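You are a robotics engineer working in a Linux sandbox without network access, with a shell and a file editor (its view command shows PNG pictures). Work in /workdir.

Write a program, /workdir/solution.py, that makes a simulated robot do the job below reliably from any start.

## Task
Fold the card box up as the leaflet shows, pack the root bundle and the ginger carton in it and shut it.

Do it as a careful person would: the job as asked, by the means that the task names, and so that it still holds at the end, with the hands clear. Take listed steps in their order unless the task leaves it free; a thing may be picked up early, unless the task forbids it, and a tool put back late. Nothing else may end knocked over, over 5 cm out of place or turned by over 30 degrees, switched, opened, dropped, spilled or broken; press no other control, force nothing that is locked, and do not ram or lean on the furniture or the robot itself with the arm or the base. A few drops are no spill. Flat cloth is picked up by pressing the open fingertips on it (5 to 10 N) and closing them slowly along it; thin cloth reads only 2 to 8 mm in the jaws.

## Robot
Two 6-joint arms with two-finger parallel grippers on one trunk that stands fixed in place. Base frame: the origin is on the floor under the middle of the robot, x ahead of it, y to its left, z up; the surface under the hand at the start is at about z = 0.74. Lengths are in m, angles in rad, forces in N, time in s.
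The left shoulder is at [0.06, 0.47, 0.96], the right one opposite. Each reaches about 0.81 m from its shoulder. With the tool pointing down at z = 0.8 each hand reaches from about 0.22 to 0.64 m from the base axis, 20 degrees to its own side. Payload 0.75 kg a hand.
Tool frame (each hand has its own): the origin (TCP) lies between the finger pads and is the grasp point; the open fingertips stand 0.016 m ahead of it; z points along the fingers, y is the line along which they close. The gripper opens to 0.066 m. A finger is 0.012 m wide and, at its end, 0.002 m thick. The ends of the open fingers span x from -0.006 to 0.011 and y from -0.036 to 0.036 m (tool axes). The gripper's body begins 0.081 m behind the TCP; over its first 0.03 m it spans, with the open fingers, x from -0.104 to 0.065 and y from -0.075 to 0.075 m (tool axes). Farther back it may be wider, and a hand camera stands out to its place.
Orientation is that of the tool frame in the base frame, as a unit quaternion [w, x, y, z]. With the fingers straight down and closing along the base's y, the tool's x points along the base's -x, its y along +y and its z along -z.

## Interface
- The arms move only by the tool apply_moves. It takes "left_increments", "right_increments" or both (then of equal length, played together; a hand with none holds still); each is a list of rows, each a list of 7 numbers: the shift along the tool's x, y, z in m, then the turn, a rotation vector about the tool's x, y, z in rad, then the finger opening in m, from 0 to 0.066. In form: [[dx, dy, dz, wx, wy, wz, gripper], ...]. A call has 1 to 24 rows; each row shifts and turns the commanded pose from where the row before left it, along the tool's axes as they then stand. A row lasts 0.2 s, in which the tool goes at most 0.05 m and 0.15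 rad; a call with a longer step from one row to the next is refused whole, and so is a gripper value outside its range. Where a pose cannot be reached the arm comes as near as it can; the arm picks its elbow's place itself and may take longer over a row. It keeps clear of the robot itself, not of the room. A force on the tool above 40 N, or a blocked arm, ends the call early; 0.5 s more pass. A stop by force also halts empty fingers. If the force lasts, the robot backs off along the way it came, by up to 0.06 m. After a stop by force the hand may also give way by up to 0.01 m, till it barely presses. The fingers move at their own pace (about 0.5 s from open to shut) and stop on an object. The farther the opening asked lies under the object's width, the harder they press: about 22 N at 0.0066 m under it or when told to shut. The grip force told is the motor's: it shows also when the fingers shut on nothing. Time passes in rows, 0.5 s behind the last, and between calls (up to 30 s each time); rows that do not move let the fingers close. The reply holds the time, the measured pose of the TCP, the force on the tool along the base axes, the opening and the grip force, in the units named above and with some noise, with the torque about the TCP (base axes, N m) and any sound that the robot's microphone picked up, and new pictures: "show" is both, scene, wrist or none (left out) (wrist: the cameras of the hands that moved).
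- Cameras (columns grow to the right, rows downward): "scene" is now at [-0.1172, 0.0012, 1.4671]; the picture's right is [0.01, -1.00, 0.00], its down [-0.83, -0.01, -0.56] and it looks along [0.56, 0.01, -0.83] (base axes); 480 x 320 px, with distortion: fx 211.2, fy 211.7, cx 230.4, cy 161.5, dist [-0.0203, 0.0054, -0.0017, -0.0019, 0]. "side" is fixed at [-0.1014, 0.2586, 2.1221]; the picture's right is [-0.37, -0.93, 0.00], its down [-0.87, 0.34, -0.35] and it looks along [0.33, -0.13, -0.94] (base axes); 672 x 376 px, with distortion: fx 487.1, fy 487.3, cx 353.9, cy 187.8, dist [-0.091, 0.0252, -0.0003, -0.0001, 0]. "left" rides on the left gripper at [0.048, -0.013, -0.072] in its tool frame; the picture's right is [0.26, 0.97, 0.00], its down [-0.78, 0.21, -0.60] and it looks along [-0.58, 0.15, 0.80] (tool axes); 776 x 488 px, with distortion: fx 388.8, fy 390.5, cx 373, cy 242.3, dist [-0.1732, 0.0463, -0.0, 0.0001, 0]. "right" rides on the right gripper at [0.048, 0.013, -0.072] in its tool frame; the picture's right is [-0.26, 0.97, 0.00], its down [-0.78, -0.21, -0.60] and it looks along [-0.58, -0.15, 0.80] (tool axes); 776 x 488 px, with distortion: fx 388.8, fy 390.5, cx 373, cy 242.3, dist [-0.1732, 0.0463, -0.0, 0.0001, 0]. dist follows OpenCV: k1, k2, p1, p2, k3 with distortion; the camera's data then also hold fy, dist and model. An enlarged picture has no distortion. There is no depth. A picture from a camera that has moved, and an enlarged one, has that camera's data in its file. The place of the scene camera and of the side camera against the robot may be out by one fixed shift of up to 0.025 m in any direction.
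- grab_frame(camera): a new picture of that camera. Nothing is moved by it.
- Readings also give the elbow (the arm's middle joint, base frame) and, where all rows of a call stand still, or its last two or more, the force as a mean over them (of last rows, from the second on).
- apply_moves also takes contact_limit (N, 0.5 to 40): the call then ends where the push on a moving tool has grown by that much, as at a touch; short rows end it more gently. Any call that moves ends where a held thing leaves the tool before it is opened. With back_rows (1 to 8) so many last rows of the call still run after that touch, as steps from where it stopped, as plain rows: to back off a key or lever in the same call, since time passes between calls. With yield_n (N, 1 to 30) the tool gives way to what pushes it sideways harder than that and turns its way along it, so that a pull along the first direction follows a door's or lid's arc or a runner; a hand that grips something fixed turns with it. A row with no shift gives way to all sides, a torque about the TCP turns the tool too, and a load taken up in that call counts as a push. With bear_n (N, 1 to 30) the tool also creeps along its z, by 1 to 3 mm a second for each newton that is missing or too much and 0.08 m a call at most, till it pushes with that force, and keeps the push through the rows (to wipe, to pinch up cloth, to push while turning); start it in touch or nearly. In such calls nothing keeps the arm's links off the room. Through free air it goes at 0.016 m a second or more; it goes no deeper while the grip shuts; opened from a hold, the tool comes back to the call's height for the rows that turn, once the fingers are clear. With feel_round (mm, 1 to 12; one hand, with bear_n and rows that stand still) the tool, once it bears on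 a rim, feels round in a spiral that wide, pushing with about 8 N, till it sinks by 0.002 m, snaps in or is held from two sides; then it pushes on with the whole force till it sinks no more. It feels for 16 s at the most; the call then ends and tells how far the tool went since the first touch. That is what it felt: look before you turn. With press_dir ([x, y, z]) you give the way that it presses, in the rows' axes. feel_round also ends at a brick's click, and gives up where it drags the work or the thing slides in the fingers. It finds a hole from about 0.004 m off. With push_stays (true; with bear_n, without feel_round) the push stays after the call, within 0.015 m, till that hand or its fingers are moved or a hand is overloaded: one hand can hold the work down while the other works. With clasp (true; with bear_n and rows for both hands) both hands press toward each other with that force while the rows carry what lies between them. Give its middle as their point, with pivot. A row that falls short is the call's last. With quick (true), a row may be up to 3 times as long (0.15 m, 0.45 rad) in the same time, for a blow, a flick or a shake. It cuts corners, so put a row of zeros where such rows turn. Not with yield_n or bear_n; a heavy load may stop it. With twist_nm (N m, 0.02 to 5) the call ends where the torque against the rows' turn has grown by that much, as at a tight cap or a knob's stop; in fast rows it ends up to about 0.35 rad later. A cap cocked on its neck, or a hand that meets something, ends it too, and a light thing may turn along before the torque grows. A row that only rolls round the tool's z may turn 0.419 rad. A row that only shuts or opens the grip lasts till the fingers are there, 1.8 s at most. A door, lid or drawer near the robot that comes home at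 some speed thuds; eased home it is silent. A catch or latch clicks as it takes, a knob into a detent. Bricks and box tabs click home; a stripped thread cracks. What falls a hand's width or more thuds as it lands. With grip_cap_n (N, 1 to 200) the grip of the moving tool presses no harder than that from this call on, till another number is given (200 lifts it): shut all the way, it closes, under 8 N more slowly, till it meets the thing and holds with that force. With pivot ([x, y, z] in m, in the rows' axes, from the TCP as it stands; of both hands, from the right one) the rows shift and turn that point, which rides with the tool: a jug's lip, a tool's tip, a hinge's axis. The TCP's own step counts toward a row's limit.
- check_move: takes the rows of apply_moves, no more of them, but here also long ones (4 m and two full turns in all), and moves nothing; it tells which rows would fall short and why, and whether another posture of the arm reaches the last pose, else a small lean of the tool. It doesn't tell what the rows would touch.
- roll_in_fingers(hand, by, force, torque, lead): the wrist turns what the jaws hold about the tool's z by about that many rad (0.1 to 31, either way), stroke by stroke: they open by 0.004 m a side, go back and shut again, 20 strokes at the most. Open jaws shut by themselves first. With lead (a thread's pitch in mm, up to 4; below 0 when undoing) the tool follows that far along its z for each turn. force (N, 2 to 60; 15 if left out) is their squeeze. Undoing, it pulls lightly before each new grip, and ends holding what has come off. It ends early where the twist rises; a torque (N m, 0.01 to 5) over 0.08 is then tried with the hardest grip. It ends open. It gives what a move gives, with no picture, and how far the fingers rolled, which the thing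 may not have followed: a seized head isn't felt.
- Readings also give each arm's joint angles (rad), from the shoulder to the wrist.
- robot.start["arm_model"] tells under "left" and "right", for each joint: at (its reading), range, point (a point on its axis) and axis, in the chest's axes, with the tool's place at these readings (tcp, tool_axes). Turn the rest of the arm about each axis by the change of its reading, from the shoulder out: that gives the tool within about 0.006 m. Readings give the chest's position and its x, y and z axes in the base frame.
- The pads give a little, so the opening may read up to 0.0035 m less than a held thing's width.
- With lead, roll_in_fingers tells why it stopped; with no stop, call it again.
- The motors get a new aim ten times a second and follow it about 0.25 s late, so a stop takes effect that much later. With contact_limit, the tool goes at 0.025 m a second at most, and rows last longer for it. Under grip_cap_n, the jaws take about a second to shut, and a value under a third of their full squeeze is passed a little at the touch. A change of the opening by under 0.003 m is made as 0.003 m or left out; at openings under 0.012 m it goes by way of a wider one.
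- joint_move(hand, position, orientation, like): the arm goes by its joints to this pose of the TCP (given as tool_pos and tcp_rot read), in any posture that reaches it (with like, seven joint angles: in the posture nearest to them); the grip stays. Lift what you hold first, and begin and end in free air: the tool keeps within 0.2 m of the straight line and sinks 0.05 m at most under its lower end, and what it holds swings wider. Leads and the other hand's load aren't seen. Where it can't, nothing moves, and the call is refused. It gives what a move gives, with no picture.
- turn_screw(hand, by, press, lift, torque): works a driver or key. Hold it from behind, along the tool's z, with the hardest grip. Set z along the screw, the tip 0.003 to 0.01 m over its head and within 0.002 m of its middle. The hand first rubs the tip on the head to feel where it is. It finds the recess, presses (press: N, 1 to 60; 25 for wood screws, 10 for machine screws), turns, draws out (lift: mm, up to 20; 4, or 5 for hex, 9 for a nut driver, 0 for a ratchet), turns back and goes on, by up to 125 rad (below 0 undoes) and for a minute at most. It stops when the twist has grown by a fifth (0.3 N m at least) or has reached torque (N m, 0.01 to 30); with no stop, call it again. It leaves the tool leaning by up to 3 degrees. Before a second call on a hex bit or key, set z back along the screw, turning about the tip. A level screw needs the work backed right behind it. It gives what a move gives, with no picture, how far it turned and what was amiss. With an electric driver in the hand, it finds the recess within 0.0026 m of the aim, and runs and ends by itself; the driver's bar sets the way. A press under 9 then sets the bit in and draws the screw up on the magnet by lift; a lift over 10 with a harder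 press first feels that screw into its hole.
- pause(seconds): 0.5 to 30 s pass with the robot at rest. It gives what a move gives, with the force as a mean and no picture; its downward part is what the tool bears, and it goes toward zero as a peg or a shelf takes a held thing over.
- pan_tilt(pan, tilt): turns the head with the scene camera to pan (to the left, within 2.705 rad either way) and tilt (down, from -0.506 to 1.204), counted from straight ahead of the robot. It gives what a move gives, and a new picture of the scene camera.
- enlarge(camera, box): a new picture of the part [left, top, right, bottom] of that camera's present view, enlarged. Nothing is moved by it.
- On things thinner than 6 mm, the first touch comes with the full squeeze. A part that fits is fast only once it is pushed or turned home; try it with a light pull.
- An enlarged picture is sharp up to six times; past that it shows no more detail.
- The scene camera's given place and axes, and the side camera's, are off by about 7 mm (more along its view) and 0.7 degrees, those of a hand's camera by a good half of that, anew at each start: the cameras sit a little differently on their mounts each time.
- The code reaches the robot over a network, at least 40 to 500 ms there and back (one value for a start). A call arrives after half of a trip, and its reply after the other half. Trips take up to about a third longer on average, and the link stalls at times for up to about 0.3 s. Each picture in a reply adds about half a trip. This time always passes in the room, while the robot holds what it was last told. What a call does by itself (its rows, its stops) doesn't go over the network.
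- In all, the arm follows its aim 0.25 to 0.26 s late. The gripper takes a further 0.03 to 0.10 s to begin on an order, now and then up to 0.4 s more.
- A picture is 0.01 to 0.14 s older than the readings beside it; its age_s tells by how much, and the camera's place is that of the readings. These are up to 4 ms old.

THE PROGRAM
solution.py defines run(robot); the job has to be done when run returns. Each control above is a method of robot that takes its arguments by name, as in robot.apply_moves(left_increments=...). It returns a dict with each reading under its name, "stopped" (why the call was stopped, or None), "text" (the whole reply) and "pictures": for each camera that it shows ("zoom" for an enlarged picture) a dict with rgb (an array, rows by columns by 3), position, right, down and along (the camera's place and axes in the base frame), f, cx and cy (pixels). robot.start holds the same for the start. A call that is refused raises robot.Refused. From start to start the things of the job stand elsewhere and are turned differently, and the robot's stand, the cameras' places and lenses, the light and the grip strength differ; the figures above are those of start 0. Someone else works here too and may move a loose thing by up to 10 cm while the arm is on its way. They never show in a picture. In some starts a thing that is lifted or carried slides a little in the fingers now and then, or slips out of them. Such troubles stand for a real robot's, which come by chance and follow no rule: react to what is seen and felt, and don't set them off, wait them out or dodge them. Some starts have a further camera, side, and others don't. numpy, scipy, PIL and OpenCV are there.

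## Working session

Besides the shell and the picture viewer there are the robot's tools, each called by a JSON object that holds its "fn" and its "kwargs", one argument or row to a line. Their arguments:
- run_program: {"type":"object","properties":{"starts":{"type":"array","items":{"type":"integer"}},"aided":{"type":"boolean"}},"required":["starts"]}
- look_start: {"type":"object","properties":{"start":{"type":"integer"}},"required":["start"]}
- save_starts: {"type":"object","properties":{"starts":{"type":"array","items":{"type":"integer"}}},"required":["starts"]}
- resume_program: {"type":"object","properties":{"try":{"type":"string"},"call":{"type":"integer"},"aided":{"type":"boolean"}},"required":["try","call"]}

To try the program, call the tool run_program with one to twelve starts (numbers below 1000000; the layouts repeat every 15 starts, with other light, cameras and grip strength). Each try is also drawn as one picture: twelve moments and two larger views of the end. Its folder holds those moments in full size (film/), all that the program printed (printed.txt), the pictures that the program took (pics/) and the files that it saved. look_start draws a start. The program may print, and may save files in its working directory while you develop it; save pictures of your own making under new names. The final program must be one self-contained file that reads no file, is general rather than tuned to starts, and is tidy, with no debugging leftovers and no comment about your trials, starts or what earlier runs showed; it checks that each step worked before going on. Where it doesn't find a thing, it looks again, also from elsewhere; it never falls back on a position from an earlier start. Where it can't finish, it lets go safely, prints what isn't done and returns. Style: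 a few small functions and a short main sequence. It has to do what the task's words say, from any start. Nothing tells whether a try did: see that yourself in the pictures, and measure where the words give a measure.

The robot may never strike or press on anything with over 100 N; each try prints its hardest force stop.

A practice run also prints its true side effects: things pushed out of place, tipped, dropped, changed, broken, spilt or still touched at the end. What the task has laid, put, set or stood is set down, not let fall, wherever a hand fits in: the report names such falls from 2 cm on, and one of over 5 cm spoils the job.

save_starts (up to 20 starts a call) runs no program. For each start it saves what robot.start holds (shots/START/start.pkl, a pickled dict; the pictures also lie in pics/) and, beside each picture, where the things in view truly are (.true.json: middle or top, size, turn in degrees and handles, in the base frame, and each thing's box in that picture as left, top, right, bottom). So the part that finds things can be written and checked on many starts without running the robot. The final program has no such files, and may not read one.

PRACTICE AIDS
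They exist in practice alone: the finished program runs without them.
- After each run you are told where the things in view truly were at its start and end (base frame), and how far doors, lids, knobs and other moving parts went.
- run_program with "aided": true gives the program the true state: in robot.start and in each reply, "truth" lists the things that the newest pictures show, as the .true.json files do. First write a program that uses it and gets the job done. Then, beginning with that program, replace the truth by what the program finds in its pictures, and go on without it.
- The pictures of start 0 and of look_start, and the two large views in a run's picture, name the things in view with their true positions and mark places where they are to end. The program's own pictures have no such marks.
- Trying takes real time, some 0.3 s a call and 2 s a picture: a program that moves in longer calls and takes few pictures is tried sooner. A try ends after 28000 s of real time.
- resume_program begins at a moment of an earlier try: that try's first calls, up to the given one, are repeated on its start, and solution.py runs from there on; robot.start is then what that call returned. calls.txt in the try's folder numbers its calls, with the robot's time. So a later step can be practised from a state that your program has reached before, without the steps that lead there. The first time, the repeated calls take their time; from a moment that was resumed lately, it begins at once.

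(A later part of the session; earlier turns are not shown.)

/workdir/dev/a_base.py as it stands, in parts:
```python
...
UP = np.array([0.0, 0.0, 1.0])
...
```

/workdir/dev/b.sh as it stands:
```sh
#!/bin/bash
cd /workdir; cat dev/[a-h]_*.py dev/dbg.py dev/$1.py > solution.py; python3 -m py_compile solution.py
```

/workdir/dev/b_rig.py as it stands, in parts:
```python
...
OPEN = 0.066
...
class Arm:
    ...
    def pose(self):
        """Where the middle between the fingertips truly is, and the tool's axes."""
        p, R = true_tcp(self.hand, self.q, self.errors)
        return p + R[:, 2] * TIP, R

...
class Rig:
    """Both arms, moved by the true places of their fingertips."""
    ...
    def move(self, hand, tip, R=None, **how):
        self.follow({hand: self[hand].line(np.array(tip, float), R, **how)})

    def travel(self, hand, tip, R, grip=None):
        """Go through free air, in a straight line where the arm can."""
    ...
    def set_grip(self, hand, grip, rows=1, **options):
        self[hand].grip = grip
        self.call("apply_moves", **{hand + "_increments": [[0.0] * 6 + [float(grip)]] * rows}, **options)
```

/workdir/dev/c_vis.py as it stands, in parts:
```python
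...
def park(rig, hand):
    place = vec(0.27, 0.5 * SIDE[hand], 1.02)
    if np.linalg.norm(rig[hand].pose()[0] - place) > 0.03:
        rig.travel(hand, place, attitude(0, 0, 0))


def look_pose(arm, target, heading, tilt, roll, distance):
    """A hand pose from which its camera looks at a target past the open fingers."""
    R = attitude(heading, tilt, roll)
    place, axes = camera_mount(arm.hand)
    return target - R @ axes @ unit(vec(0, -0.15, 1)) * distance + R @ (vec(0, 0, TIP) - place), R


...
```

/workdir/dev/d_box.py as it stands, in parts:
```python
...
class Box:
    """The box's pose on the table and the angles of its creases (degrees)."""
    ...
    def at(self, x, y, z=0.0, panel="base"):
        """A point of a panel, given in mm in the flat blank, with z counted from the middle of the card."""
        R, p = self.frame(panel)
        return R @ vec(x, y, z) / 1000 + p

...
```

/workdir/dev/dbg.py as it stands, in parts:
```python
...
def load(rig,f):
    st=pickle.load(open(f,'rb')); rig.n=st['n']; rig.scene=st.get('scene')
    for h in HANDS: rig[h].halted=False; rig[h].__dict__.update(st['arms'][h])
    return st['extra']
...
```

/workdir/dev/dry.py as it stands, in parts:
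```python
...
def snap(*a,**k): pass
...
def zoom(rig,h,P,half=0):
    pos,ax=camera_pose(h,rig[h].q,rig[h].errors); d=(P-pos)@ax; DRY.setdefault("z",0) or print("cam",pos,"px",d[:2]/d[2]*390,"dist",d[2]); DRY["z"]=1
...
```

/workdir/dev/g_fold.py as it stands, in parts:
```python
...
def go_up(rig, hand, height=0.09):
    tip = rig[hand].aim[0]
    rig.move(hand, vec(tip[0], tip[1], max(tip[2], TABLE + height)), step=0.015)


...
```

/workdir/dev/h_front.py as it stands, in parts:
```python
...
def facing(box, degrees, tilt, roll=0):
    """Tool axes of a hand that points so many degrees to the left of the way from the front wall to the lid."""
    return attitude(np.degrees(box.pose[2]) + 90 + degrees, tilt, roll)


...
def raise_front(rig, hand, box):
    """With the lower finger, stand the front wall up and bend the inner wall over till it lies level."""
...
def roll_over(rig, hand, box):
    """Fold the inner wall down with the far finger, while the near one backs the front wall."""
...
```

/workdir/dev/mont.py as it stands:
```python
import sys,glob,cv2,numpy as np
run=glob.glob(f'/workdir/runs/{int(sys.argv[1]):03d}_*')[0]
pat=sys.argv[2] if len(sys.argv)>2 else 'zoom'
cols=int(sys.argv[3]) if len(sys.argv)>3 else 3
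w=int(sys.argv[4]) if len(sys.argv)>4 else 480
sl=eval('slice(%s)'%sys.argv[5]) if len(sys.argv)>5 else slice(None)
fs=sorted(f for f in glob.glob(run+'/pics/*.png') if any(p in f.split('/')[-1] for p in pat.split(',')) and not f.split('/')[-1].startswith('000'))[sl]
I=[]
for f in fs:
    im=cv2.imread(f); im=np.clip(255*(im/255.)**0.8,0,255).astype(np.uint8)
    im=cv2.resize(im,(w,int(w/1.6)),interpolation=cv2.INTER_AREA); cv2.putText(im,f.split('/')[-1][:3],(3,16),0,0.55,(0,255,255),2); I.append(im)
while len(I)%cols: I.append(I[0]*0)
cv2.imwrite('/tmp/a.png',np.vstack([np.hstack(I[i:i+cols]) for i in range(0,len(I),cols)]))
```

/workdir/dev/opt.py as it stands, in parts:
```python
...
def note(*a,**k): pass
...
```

{"fn": "resume_program", "kwargs": {
  "try": "034_start8",
  "call": 261,
  "aided": true
}}

```text
start 8: the program ran to its end; ended at 611 s after 19 calls; force stops 0; side effects: none; picture: runs/036_start8/film.png
truly, at the start (base frame, m): card box middle [0.403, 0.006, 0.741], turned -164.0 degrees; root bundle middle [0.356, 0.323, 0.751], turned -51.0 degrees; card box inside top [0.403, 0.004, 0.743], turned -164.0 degrees; ginger carton middle [0.389, -0.432, 0.75], turned 77.0 degrees; card box right front ear middle [0.278, 0.077, 0.741], turned to -0.0 degrees (shut 90.0, open 0.0); card box right back ear middle [0.334, -0.118, 0.741], turned to 0.0 degrees (shut 90.0, open 0.0); card box right lid wing middle [0.371, -0.21, 0.741], turned to 0.0 degrees (shut 90.0, open 0.0); card box front wall middle [0.375, 0.103, 0.741], turned to -0.0 degrees (shut 90.0, open 0.0); card box wall top middle [0.367, 0.129, 0.741], turned to -0.0 degrees (shut 90.0, open 0.0); card box right side middle [0.306, -0.022, 0.741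], turned to -0.0 degrees (shut 90.0, open 0.0); card box inner wall middle [0.36, 0.155, 0.741], turned to 0.0 degrees (shut 90.0, open 0.0); card box lid middle [0.457, -0.183, 0.741], turned to 0.0 degrees (shut 90.0, open 0.0); card box back wall middle [0.431, -0.091, 0.741], turned to -0.0 degrees (shut 90.0, open 0.0); card box lid flap middle [0.483, -0.27, 0.741], turned to 0.0 degrees (shut 90.0, open 0.0); card box left front ear middle [0.471, 0.132, 0.741], turned to -0.0 degrees (shut 90.0, open 0.0); card box left side middle [0.5, 0.034, 0.741], turned to -0.0 degrees (shut 90.0, open 0.0)
truly, at the end (base frame, m): card box middle [0.361, 0.063, 0.741], turned 180.0 degrees; root bundle middle [0.339, 0.488, 0.751], turned 0.0 degrees; card box inside top [0.361, 0.061, 0.743], turned 180.0 degrees; ginger carton middle [0.389, -0.432, 0.75], turned 77.0 degrees; card box lid flap middle [0.36, -0.224, 0.742], turned to 0.2 degrees (shut 90.0, open 0.0); card box wall top middle [0.361, 0.17, 0.781], turned to 52.9 degrees (shut 90.0, open 0.0); card box inner wall middle [0.361, 0.152, 0.801], turned to 35.6 degrees (shut 90.0, open 0.0)
truly, parts that move: card box right front ear turns from 90 (shut) to 0 (open) degrees: -0 at the start, -0 to 102.9 on the way, 84.3 at the end; card box right back ear turns from 90 (shut) to 0 (open) degrees: 0 at the start, 0 to 76.2 on the way, 75.8 at the end; card box right lid wing turns from 90 (shut) to 0 (open) degrees: 0 at the start, 0 to 0.1 on the way, 0.1 at the end; card box front wall turns from 90 (shut) to 0 (open) degrees: -0 at the start, -0 to 92.4 on the way, 49.4 at the end; card box wall top turns from 90 (shut) to 0 (open) degrees: -0 at the start, -0 to 97.6 on the way, 52.9 at the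 end; card box right side turns from 90 (shut) to 0 (open) degrees: -0 at the start, -0 to 90 on the way, 86.6 at the end; card box inner wall turns from 90 (shut) to 0 (open) degrees: 0 at the start, 0 to 70.4 on the way, 35.6 at the end; card box lid turns from 90 (shut) to 0 (open) degrees: 0 at the start, -0.1 to 0 on the way, -0.1 at the end
front #262 l err [ 0.  -0.3  1.2] F [  0.  -4. -10.] w 32.1 iw=7 wt=8 rbe=76 rs=82 lbe=78 fw=47 ls=82 rfe=79 lfe=80
front #263 l err [-1.2 -1.3  1.5] F [ 12. -11.   5.] w 32.0 rs=80 fw=91 ls=81 rfe=91 lfe=91
front #264 l err [-1.6  1.7  3.6] F [ 9. -9.  8.] w 25.5 iw=13 wt=39 fw=92 rfe=103 lfe=104
front #265 l err [-0.8  2.1  2.2] F [ 7. -6.  9.] w 14.5 iw=21 wt=64 fw=88 rfe=94 lfe=94 rs=84 ls=84
roll #270 l err [ 0.4  0.8 -2.1] F [-4.  6.  8.] w 46.9 iw=28 wt=91 fw=86 rfe=89 lfe=89 rs=90 ls=90
roll #271 l err [ 0.2 -0.9 -0.1] F [0. 2. 9.] w 36.9 iw=32 wt=98 fw=89
roll #272 l err [-0.7 -1.1  2.7] F [ 5. -9.  9.] w 20.1 iw=58
roll #273 l err [-0.9  2.9  3.9] F [-12.  12.  -5.] w 17.0 wt=93 iw=68
squeezed #274 l err [-1.3  2.3  4.1] F [-4.  7. -5.] w 16.5 wt=91 iw=70
open #276  iw=53 wt=82 fw=86
 #279 t None {'wt': 52.9, 'iw': 35.6} [([0.361, 0.063, 0.741], 180.0, 0)]
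CHECKPOINT front call 280
```

```bash
cd /workdir/dev; cat > e19.py <<'E'
def run(robot):
    rig=Rig(robot); d=load(rig,'/workdir/runs/034_start8/under.pkl'); box=Box(d['pose'],d['angles'])
    raise_front(rig,'left',box)
    go_up(rig,'right',0.08); park(rig,'right')
    roll_over(rig,'left',box); snap(rig,box.at(30,-60,0),20)
    tip,R=look_pose(rig['right'],box.at(40,-60,5),90,30,0,0.2); rig.travel('right',tip,R,OPEN); zoom(rig,'right',box.at(40,-60,10),70)
    a=rig['left']; p=a.pose()[0]
    for tilt in (6,12,18):
        with contextlib.suppress(Slipped): rig.move('left',p+UP*tilt*0.0001,facing(box,0,tilt,90),grip=0.0,rows=3)
        note(rig,'tilt %d'%tilt,'left',box)
    zoom(rig,'right',box.at(40,-60,10),70)
    rig.set_grip('left',0.022); note(rig,'open')
    rig.move('left',box.at(0,-70,12),facing(box,0,0,90),rows=4); note(rig,'lower','left',box)
    rig.set_grip('left',0.0,rows=4); note(rig,'squeezed','left',box)
    zoom(rig,'right',box.at(40,-60,10),70)
    rig.set_grip('left',0.03); note(rig,'open')
    zoom(rig,'right',box.at(40,-60,10),70)
E
./b.sh e19
```

```text
(no output)
```

{"fn": "resume_program", "kwargs": {
  "try": "034_start8",
  "call": 261,
  "aided": true
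}}

```text
start 8: the program ran to its end; ended at 617 s after 27 calls; force stops 0; side effects: none; picture: runs/037_start8/film.png
truly, at the start (base frame, m): card box middle [0.403, 0.006, 0.741], turned -164.0 degrees; root bundle middle [0.356, 0.323, 0.751], turned -51.0 degrees; card box inside top [0.403, 0.004, 0.743], turned -164.0 degrees; ginger carton middle [0.389, -0.432, 0.75], turned 77.0 degrees; card box right front ear middle [0.278, 0.077, 0.741], turned to -0.0 degrees (shut 90.0, open 0.0); card box right back ear middle [0.334, -0.118, 0.741], turned to 0.0 degrees (shut 90.0, open 0.0); card box right lid wing middle [0.371, -0.21, 0.741], turned to 0.0 degrees (shut 90.0, open 0.0); card box front wall middle [0.375, 0.103, 0.741], turned to -0.0 degrees (shut 90.0, open 0.0); card box wall top middle [0.367, 0.129, 0.741], turned to -0.0 degrees (shut 90.0, open 0.0); card box right side middle [0.306, -0.022, 0.741], turned to -0.0 degrees (shut 90.0, open 0.0); card box inner wall middle [0.36, 0.155, 0.741], turned to 0.0 degrees (shut 90.0, open 0.0); card box lid middle [0.457, -0.183, 0.741], turned to 0.0 degrees (shut 90.0, open 0.0); card box back wall middle [0.431, -0.091, 0.741], turned to -0.0 degrees (shut 90.0, open 0.0); card box lid flap middle [0.483, -0.27, 0.741], turned to 0.0 degrees (shut 90.0, open 0.0); card box left front ear middle [0.471, 0.132, 0.741], turned to -0.0 degrees (shut 90.0, open 0.0); card box left side middle [0.5, 0.034, 0.741], turned to -0.0 degrees (shut 90.0, open 0.0)
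truly, at the end (base frame, m): card box middle [0.367, 0.05, 0.742], turned 180.0 degrees; root bundle middle [0.339, 0.488, 0.751], turned 0.0 degrees; card box inside top [0.367, 0.049, 0.743], turned 180.0 degrees; ginger carton middle [0.389, -0.432, 0.75], turned 77.0 degrees; card box wall top middle [0.367, 0.124, 0.79], turned to 77.8 degrees (shut 90.0, open 0.0); card box inner wall middle [0.367, 0.12, 0.767], turned to 101.2 degrees (shut 90.0, open 0.0); card box front wall middle [0.367, 0.127, 0.766], turned to 89.5 degrees (shut 90.0, open 0.0); card box right front ear middle [0.319, 0.124, 0.766], turned to 89.6 degrees (shut 90.0, open 0.0); card box left front ear middle [0.414, 0.124, 0.766], turned to 89.6 degrees (shut 90.0, open 0.0); card box right side middle [0.29, 0.05, 0.766], turned to 89.0 degrees (shut 90.0, open 0.0); card box left side middle [0.444, 0.05, 0.766], turned to 89.3 degrees (shut 90.0, open 0.0); card box back wall middle [0.366, -0.051, 0.742], turned to -0.0 degrees (shut 90.0, open 0.0); card box left back ear middle [0.417, -0.029, 0.766], turned to 76.9 degrees (shut 90.0, open 0.0); card box right lid wing middle [0.276, -0.149, 0.742], turned to 0.2 degrees (shut 90.0, open 0.0); card box lid middle [0.366, -0.146, 0.741], turned to 0.0 degrees (shut 90.0, open 0.0); card box left lid wing middle [0.457, -0.149, 0.742], turned to 0.2 degrees (shut 90.0, open 0.0)
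truly, parts that move: card box right front ear turns from 90 (shut) to 0 (open) degrees: -0 at the start, -0 to 101.3 on the way, 89.6 at the end; card box right back ear turns from 90 (shut) to 0 (open) degrees: 0 at the start, 0 to 76.2 on the way, 75.9 at the end; card box right lid wing turns from 90 (shut) to 0 (open) degrees: 0 at the start, 0 to 0.2 on the way, 0.2 at the end; card box front wall turns from 90 (shut) to 0 (open) degrees: -0 at the start, -0 to 92.2 on the way, 89.5 at the end; card box wall top turns from 90 (shut) to 0 (open) degrees: -0 at the start, -0 to 97.5 on the way, 77.8 at the end; card box right side turns from 90 (shut) to 0 (open) degrees: -0 at the start, -0 to 90 on the way, 89 at the end; card box inner wall turns from 90 (shut) to 0 (open) degrees: 0 at the start, 0 to 102.5 on the way, 101.2 at the end; card box lid turns from 90 (shut) to 0 (open) degrees: 0 at the start, -0.8 to 0.2 on the way, 0 at the end
front #262 l err [ 0.  -0.3  1.2] F [  0.  -4. -10.] w 32.1 iw=7 wt=8 rbe=76 rs=82 lbe=78 fw=47 ls=82 rfe=79 lfe=80
front #263 l err [-1.4 -1.   1.3] F [ 12. -11.   5.] w 32.0 wt=8 rs=80 fw=91 ls=81 rfe=91 lfe=91
front #264 l err [-1.7  1.3  3.9] F [11. -8.  8.] w 25.5 iw=13 wt=38 fw=92 rfe=101 lfe=102
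front #265 l err [-0.9  2.4  2.4] F [ 3. -4.  9.] w 14.6 iw=18 wt=67 fw=87 rfe=93 lfe=93 rs=84 ls=84
roll #268 l err [ 0.6  0.2 -2.4] F [-2.  4. 10.] w 46.6 iw=30 wt=90 fw=86 rfe=89 lfe=89 rs=90 ls=90
roll #269 l err [ 0.6 -1.3 -0.8] F [ 3. -1.  9.] w 37.6 iw=33 wt=98 fw=88
roll #270 l err [0. 0. 0.] F [-2.  5.  0.] w 23.5 wt=96 iw=54
roll #271 l err [-2.4  3.3  6.7] F [-13.  14.  -8.] w 17.9 iw=63
squeezed #272 l err [-2.8  2.7  8.5] F [-12.  15.  -7.] w 16.2 wt=90 iw=72 bw=2
tilt 6 #279 l err [-1.6  3.1  6. ] F [-11.  13.  -7.] w 11.6 wt=73 iw=99 fw=89 bw=-1
tilt 12 #280 l err [-2.4  2.5  6. ] F [-13.  13.  -7.] w 11.4 
tilt 18 #281 l err [-2.7  2.9  6.8] F [-14.  12.  -9.] w 11.2 iw=100
open #283  wt=67 iw=66 fw=84 bw=-0
lower #284 l err [-4.7  5.8 10.9] F [ 10. -12.   6.] w 20.4 wt=78 iw=81 fw=88
squeezed #285 l err [-4.3  6.  10.5] F [ 7. -8.  6.] w 8.3 wt=78 iw=102 fw=90 rs=89 bw=-1 lid=-1
open #287  iw=101 bw=-0 lid=0
```

```bash
cd /workdir; python3 dev/mont.py 37 zoom 3 500
```

```text
(no output)
```

View /tmp/a.png

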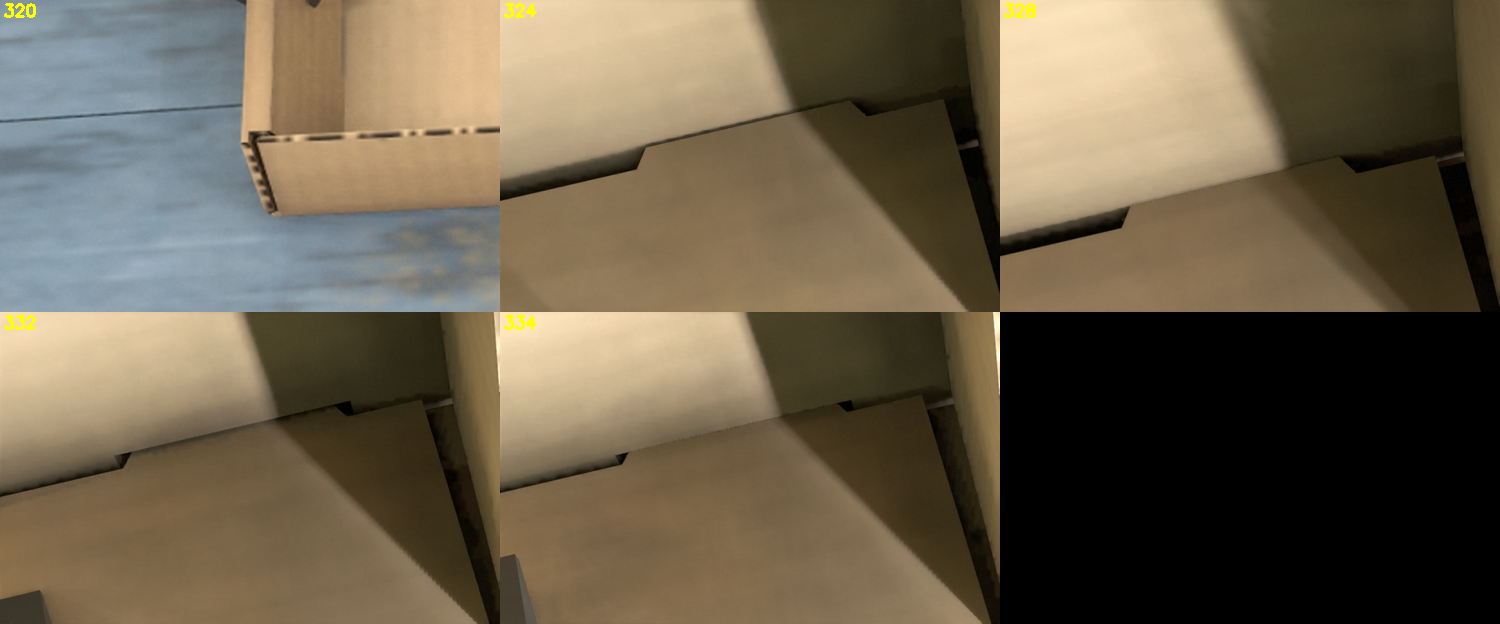

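```bash
cd /workdir; ls; ls dev; wc -l dev/*.py
```

```text
__pycache__
dev
pics
runs
shots
solution.py
start0
a_base.py
b.sh
b_rig.py
c_vis.py
d_box.py
dbg.py
dry.py
e1.py
e10.py
e11.py
e12.py
e13.py
e14.py
e15.py
e16.py
e17.py
e18.py
e19.py
e2.py
e3.py
e4.py
e5.py
e6.py
e7.py
e8.py
e9.py
f_place.py
g_fold.py
geom.py
h_front.py
h_items.py
kfit.py
lib0.py
mask_left.png
mask_right.png
mk.sh
mont.py
off.py
old_f_place.txt
old_g_fold.txt
opt.py
p.sh
pnp.py
pnp14.pkl
poses.json
rect.py
t1.py
t2.py
t3.py
t4.py
vis0.py
   116 dev/a_base.py
   179 dev/b_rig.py
   270 dev/c_vis.py
    66 dev/d_box.py
    66 dev/dbg.py
    89 dev/dry.py
    32 dev/e1.py
    13 dev/e10.py
    30 dev/e11.py
    30 dev/e12.py
    18 dev/e13.py
    11 dev/e14.py
    13 dev/e15.py
    21 dev/e16.py
    38 dev/e17.py
    35 dev/e18.py
    17 dev/e19.py
    18 dev/e2.py
    33 dev/e3.py
     8 dev/e4.py
    34 dev/e5.py
    17 dev/e6.py
    22 dev/e7.py
    15 dev/e8.py
     8 dev/e9.py
    94 dev/f_place.py
   136 dev/g_fold.py
    36 dev/geom.py
    87 dev/h_front.py
    23 dev/h_items.py
    35 dev/kfit.py
    98 dev/lib0.py
    13 dev/mont.py
    13 dev/off.py
    36 dev/opt.py
    21 dev/pnp.py
    23 dev/rect.py
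     9 dev/t1.py
    12 dev/t2.py
    36 dev/t3.py
    12 dev/t4.py
    60 dev/vis0.py
  1943 total
```

```bash
cd /workdir/dev; cat a_base.py b_rig.py
```

```text
import contextlib
import itertools

import numpy as np
import cv2
from scipy import ndimage
from scipy.optimize import least_squares
from scipy.spatial.transform import Rotation

HANDS = ("left", "right")
SIDE = {"left": 1.0, "right": -1.0}
TABLE = 0.74
CARD = 0.003
UP = np.array([0.0, 0.0, 1.0])


class Failed(Exception):
    """A step of the job could not be completed."""


class Slipped(Failed):
    """The robot felt a held thing give way between the fingers."""


# ---------------------------------------------------------------- geometry

def vec(*values):
    return np.array(values, float)


def unit(v):
    return v / np.linalg.norm(v, axis=-1, keepdims=True)


def turn(rotvec):
    return cv2.Rodrigues(np.asarray(rotvec, float))[0]


def rotvec(R):
    return Rotation.from_matrix(R).as_rotvec()


def about(axis, angle):
    c, s = np.cos(angle), np.sin(angle)
    if axis == 0:
        return np.array([[1, 0, 0], [0, c, -s], [0, s, c]])
    if axis == 1:
        return np.array([[c, 0, s], [0, 1, 0], [-s, 0, c]])
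    return np.array([[c, -s, 0], [s, c, 0], [0, 0, 1]])


def wrap(angle):
    return (angle + np.pi) % (2 * np.pi) - np.pi


def attitude(heading, tilt, roll):
    """Tool axes: fingers tilted from straight down towards a heading, then rolled (degrees)."""
    heading, tilt, roll = np.radians([heading, tilt, roll])
    return about(2, heading) @ about(1, -tilt) @ about(2, roll) @ np.diag([-1.0, 1.0, -1.0])


# ---------------------------------------------------------------- arm kinematics

UPPER_ARM, UPPER_BEND, FOREARM, WRIST_TO_TCP, TIP = 0.3059, 0.1961, 0.3, 0.1997, 0.016
TOOL_AT_ZERO = np.array([[0.0, 0, 1], [0, 1, 0], [-1, 0, 0]])
JOINT_RANGE = np.array([[-3.05, 3.05], [-1.81, 1.22], [0.04, 3.1], [-3.05, 3.05], [-1.83, 2.19], [-3.05, 3.05]])


def shoulder(hand):
    return vec(0.06, 0.47 * SIDE[hand], 0.96)


def chain(hand, q):
    """Elbow, wrist, TCP, tool axes and joint axes for six joint angles."""
    s = SIDE[hand]
    waist = about(2, -s * q[0])
    elbow = shoulder(hand) + waist @ vec(np.sin(q[1] + UPPER_BEND), 0, np.cos(q[1] + UPPER_BEND)) * UPPER_ARM
    fore = waist @ about(1, q[1] + q[2] - np.pi / 2) @ about(0, -s * q[3])
    wrist = elbow + fore[:, 0] * FOREARM
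    R = fore @ about(1, q[4]) @ about(0, -s * q[5]) @ TOOL_AT_ZERO
    axes = np.array([-s * UP, waist[:, 1], waist[:, 1], -s * fore[:, 0], fore[:, 1], -s * R[:, 2]])
    return elbow, wrist, wrist + R[:, 2] * WRIST_TO_TCP, R, axes


def forward(hand, q):
    return chain(hand, q)[2:4]


def jacobian(hand, q):
    elbow, wrist, tcp, R, axes = chain(hand, q)
    points = np.array([shoulder(hand), shoulder(hand), elbow, wrist, wrist, wrist])
    return np.cross(axes, tcp + R[:, 2] * TIP - points).T


def inverse(hand, p, R, near=None):
    """Joint angles for a TCP pose, in the posture nearest to `near`; None where it is out of reach."""
    s = SIDE[hand]
    d = p - R[:, 2] * WRIST_TO_TCP - shoulder(hand)
    azimuth, out, span = np.arctan2(d[1], d[0]), np.hypot(d[0], d[1]), np.linalg.norm(d)
    if not 0.1 < span < UPPER_ARM + FOREARM - 0.002:
        return None
    lean = np.arctan2(out, d[2]) - np.arccos((UPPER_ARM ** 2 + span ** 2 - FOREARM ** 2) / (2 * UPPER_ARM * span))
    pitch = np.arctan2(UPPER_ARM * np.cos(lean) - d[2], out - UPPER_ARM * np.sin(lean))
    M = (about(2, azimuth) @ about(1, pitch)).T @ R @ TOOL_AT_ZERO.T
    bend = np.arccos(np.clip(M[0, 0], -1, 1))
    roll, spin = np.arctan2(M[1, 0], -M[2, 0]), np.arctan2(M[0, 1], M[0, 2])
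    arm = [-s * azimuth, lean - UPPER_BEND, pitch + np.pi / 2 - lean + UPPER_BEND]
    postures = [vec(*arm, wrap(flip - s * roll), sign * bend, wrap(flip - s * spin))
                for flip, sign in ((0, 1), (np.pi, -1))]
    if near is None:
        return postures[0]
    return min(postures, key=lambda q: np.abs(q - near)[3:].sum())


def in_range(q, margin=0.0):
    return q is not None and bool(np.all(q > JOINT_RANGE[:, 0] + margin) and np.all(q < JOINT_RANGE[:, 1] - margin))


# ---------------------------------------------------------------- motion

OPEN = 0.066
PLAY_MIDDLE = vec(-0.0005, 0.0225, 0.005, 0.0, 0.0, 0.0)
PLAY_HALF = vec(0.003, 0.0175, 0.0075, 0.003, 0.004, 0.003)
JOINT_STIFFNESS = vec(150, 190, 350, 50, 100, 10)
WORK_MIDDLE = vec(0.35, 0.0, 0.8)


def true_tcp(hand, q, errors):
    """The TCP's true pose at these joint readings."""
    p, R = forward(hand, q + errors[:6])
    tilt = turn([*errors[15:], 0])
    return tilt @ (p - WORK_MIDDLE) + WORK_MIDDLE + errors[6:9], tilt @ R


class Arm:
    """One arm: its calibration, its readings and the pose that it was last told."""

    def __init__(self, hand, reply):
        self.hand = hand
        self.errors = np.zeros(17)      # joint offsets, base shift, camera shift, camera turn, base tilt
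        self.read(reply)
        self.told = forward(hand, self.q)
        self.sense = np.zeros(6)        # the way that each joint last ran
        self.grip = self.width
        self.aim = self.pose()
        self.push = np.zeros(3)
        self.halted = True              # whether the pose that it was last told is only a guess

    def read(self, reply):
        w, x, y, z = reply[self.hand + "_tcp_rot"]
        joints = np.array(reply[self.hand + "_joint angles"])[[0, 1, 3, 4, 5, 6]]
        fine = inverse(self.hand, np.array(reply[self.hand + "_tool_pos"]),
                       Rotation.from_quat([x, y, z, w]).as_matrix(), joints)
        self.q = fine if fine is not None and np.abs(fine - joints).max() < 0.02 else joints
        self.width = reply[self.hand + "_gripper_width"]
        self.force = np.array(reply[self.hand + "_ft_force"])

    def pose(self):
        """Where the middle between the fingertips truly is, and the tool's axes."""
        p, R = true_tcp(self.hand, self.q, self.errors)
        return p + R[:, 2] * TIP, R

    def joints(self, tip, R, near=None):
        """The joint readings at which the fingertips truly have this pose."""
        near = None if near is None else near + self.errors[:6]
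        back = turn([*self.errors[15:], 0]).T
        p = back @ (tip - R[:, 2] * TIP - self.errors[6:9] - WORK_MIDDLE) + WORK_MIDDLE
        q = inverse(self.hand, p, back @ R, near)
        return q - self.errors[:6] if in_range(q) else None

    def commands(self, path):
        """Poses to command so that the tips follow a path, allowing for the play in the joints."""
        last, result = self.q, []
        for tip, R, grip, push in path:
            q = self.joints(tip, R, last)
            if q is None:
                raise Failed("the %s hand cannot reach %s" % (self.hand, np.round(tip, 3)))
            self.sense = np.clip(self.sense + (q - last) / 0.0015, -1, 1)
            load = jacobian(self.hand, q).T @ push / JOINT_STIFFNESS
            result.append((*forward(self.hand, q - PLAY_MIDDLE + PLAY_HALF * self.sense + load), grip))
            last = q
        return result

    def swing(self, tip, R, grip):
        """A straight path on which the hand turns the way that its joints allow; empty where there is none."""
        start, end = self.joints(*self.aim, self.q), self.joints(tip, R)
        if start is None or end is None:
            return []
        n = int(max(np.linalg.norm(tip - self.aim[0]) / 0.04, np.linalg.norm(rotvec(R.T @ self.aim[1])) / 0.12,
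                    np.abs(end - start)[3:].max() / 0.2)) + 1
        path, q = [], start
        for t in np.arange(1, n + 1) / n:
            pose = self.aim[0] + (tip - self.aim[0]) * t, true_tcp(self.hand, start + (end - start) * t, self.errors)[1]
            last, q = q, self.joints(*pose, q)
            if not in_range(q, 0.03) or np.abs(q - last).max() > 0.5 or q[4] < 0.15:
                return []
            path.append((*pose, grip, np.zeros(3)))
        return path

    def line(self, tip, R=None, grip=None, push=(0, 0, 0), step=0.02, rows=1, start=None):
        """A straight path from the last aim."""
        tip0, R0, _, push0 = start or (*self.aim, self.grip, self.push)
        R = R0 if R is None else R
        grip = (start[2] if start else self.grip) if grip is None else grip
        w = rotvec(R0.T @ R)
        n = int(max(rows, np.ceil(np.linalg.norm(tip - tip0) / step), np.ceil(np.linalg.norm(w) / 0.11)))
        return [(tip0 + (tip - tip0) * t, R0 @ turn(w * t), grip, push0 + (np.array(push) - push0) * t)
                for t in np.arange(1, n + 1) / n]


def increments(start, poses, parts):
    """Rows for apply_moves; the step to each pose is cut into so many parts."""
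    (p, R), rows = start, []
    for (p1, R1, grip), n in zip(poses, parts):
        shift, w = (p1 - p) / n, rotvec(R.T @ R1) / n
        for i in range(n):
            rows.append([*map(float, (R @ turn(w * i)).T @ shift), *map(float, w), float(np.clip(grip, 0, OPEN))])
        p, R = p1, R1
    return rows


def parts_needed(start, poses):
    poses = [start] + poses
    return [int(max(np.linalg.norm(b[0] - a[0]) / 0.048, np.linalg.norm(rotvec(a[1].T @ b[1])) / 0.145)) + 1
            for a, b in zip(poses, poses[1:])]


class Rig:
    """Both arms, moved by the true places of their fingertips."""

    def __init__(self, robot):
        self.robot = robot
        self.reply = robot.start
        self.arms = {hand: Arm(hand, robot.start) for hand in HANDS}
        self.heard = ""

    def __getitem__(self, hand):
        return self.arms[hand]

    def call(self, control, **arguments):
        self.reply = getattr(self.robot, control)(**arguments)
        if "left_tool_pos" in self.reply:
            for arm in self.arms.values():
                arm.read(self.reply)
        self.heard += self.reply["text"]
        return self.reply

    def jump(self, hand, tip, R):
        """Go through free air by the joints."""
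        arm = self[hand]
        q = arm.joints(np.array(tip), R)
        if q is None:
            raise Failed("the %s hand cannot reach %s" % (hand, np.round(tip, 3)))
        p, told = forward(hand, q - PLAY_MIDDLE)
        x, y, z, w = Rotation.from_matrix(told).as_quat()
        self.call("joint_move", hand=hand, position=p.tolist(), orientation=[w, x, y, z],
                  like=np.insert(q, 2, 0.0).tolist())
        arm.told, arm.aim, arm.push = (p, told), (np.array(tip, float), R), np.zeros(3)
        arm.sense, arm.halted = np.clip((q - arm.q) / PLAY_HALF, -1, 1), False

    def follow(self, paths, **options):
        """Play a path for one hand or both. A stop ends it, and sets both hands' aims to where they are."""
        n = max(map(len, paths.values()))
        paths = {hand: path + path[-1:] * (n - len(path)) for hand, path in paths.items()}
        poses = {hand: self[hand].commands(path) for hand, path in paths.items()}
        parts = np.max([parts_needed(self[hand].told, poses[hand]) for hand in paths], axis=0)
        rows = {hand: increments(self[hand].told, poses[hand], parts) for hand in paths}
        for hand, path in paths.items():
            arm = self[hand]
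            arm.told, arm.aim, arm.grip, arm.push = poses[hand][-1][:2], path[-1][:2], path[-1][2], path[-1][3]
        for first in range(0, parts.sum(), 24):
            chunk = {hand + "_increments": rows[hand][first:first + 24] for hand in paths}
            if self.call("apply_moves", **chunk, **options)["stopped"]:
                for hand, arm in self.arms.items():
                    arm.told, arm.aim, arm.push, arm.halted = forward(hand, arm.q), arm.pose(), np.zeros(3), True
                raise (Slipped if "held thing" in self.reply["stopped"] else Failed)(self.reply["stopped"])

    def move(self, hand, tip, R=None, **how):
        self.follow({hand: self[hand].line(np.array(tip, float), R, **how)})

    def travel(self, hand, tip, R, grip=None):
        """Go through free air, in a straight line where the arm can."""
        arm = self[hand]
        tip, grip = np.array(tip, float), arm.grip if grip is None else grip
        path = [] if arm.halted else arm.swing(tip, R, grip)
        if path:
            self.follow({hand: path})
        if not path or np.linalg.norm(arm.pose()[0] - tip) > 0.006:
            self.jump(hand, tip, R)
            if abs(arm.width - grip) > 0.002:
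                self.set_grip(hand, grip)

    def set_grip(self, hand, grip, rows=1, **options):
        self[hand].grip = grip
        self.call("apply_moves", **{hand + "_increments": [[0.0] * 6 + [float(grip)]] * rows}, **options)
```

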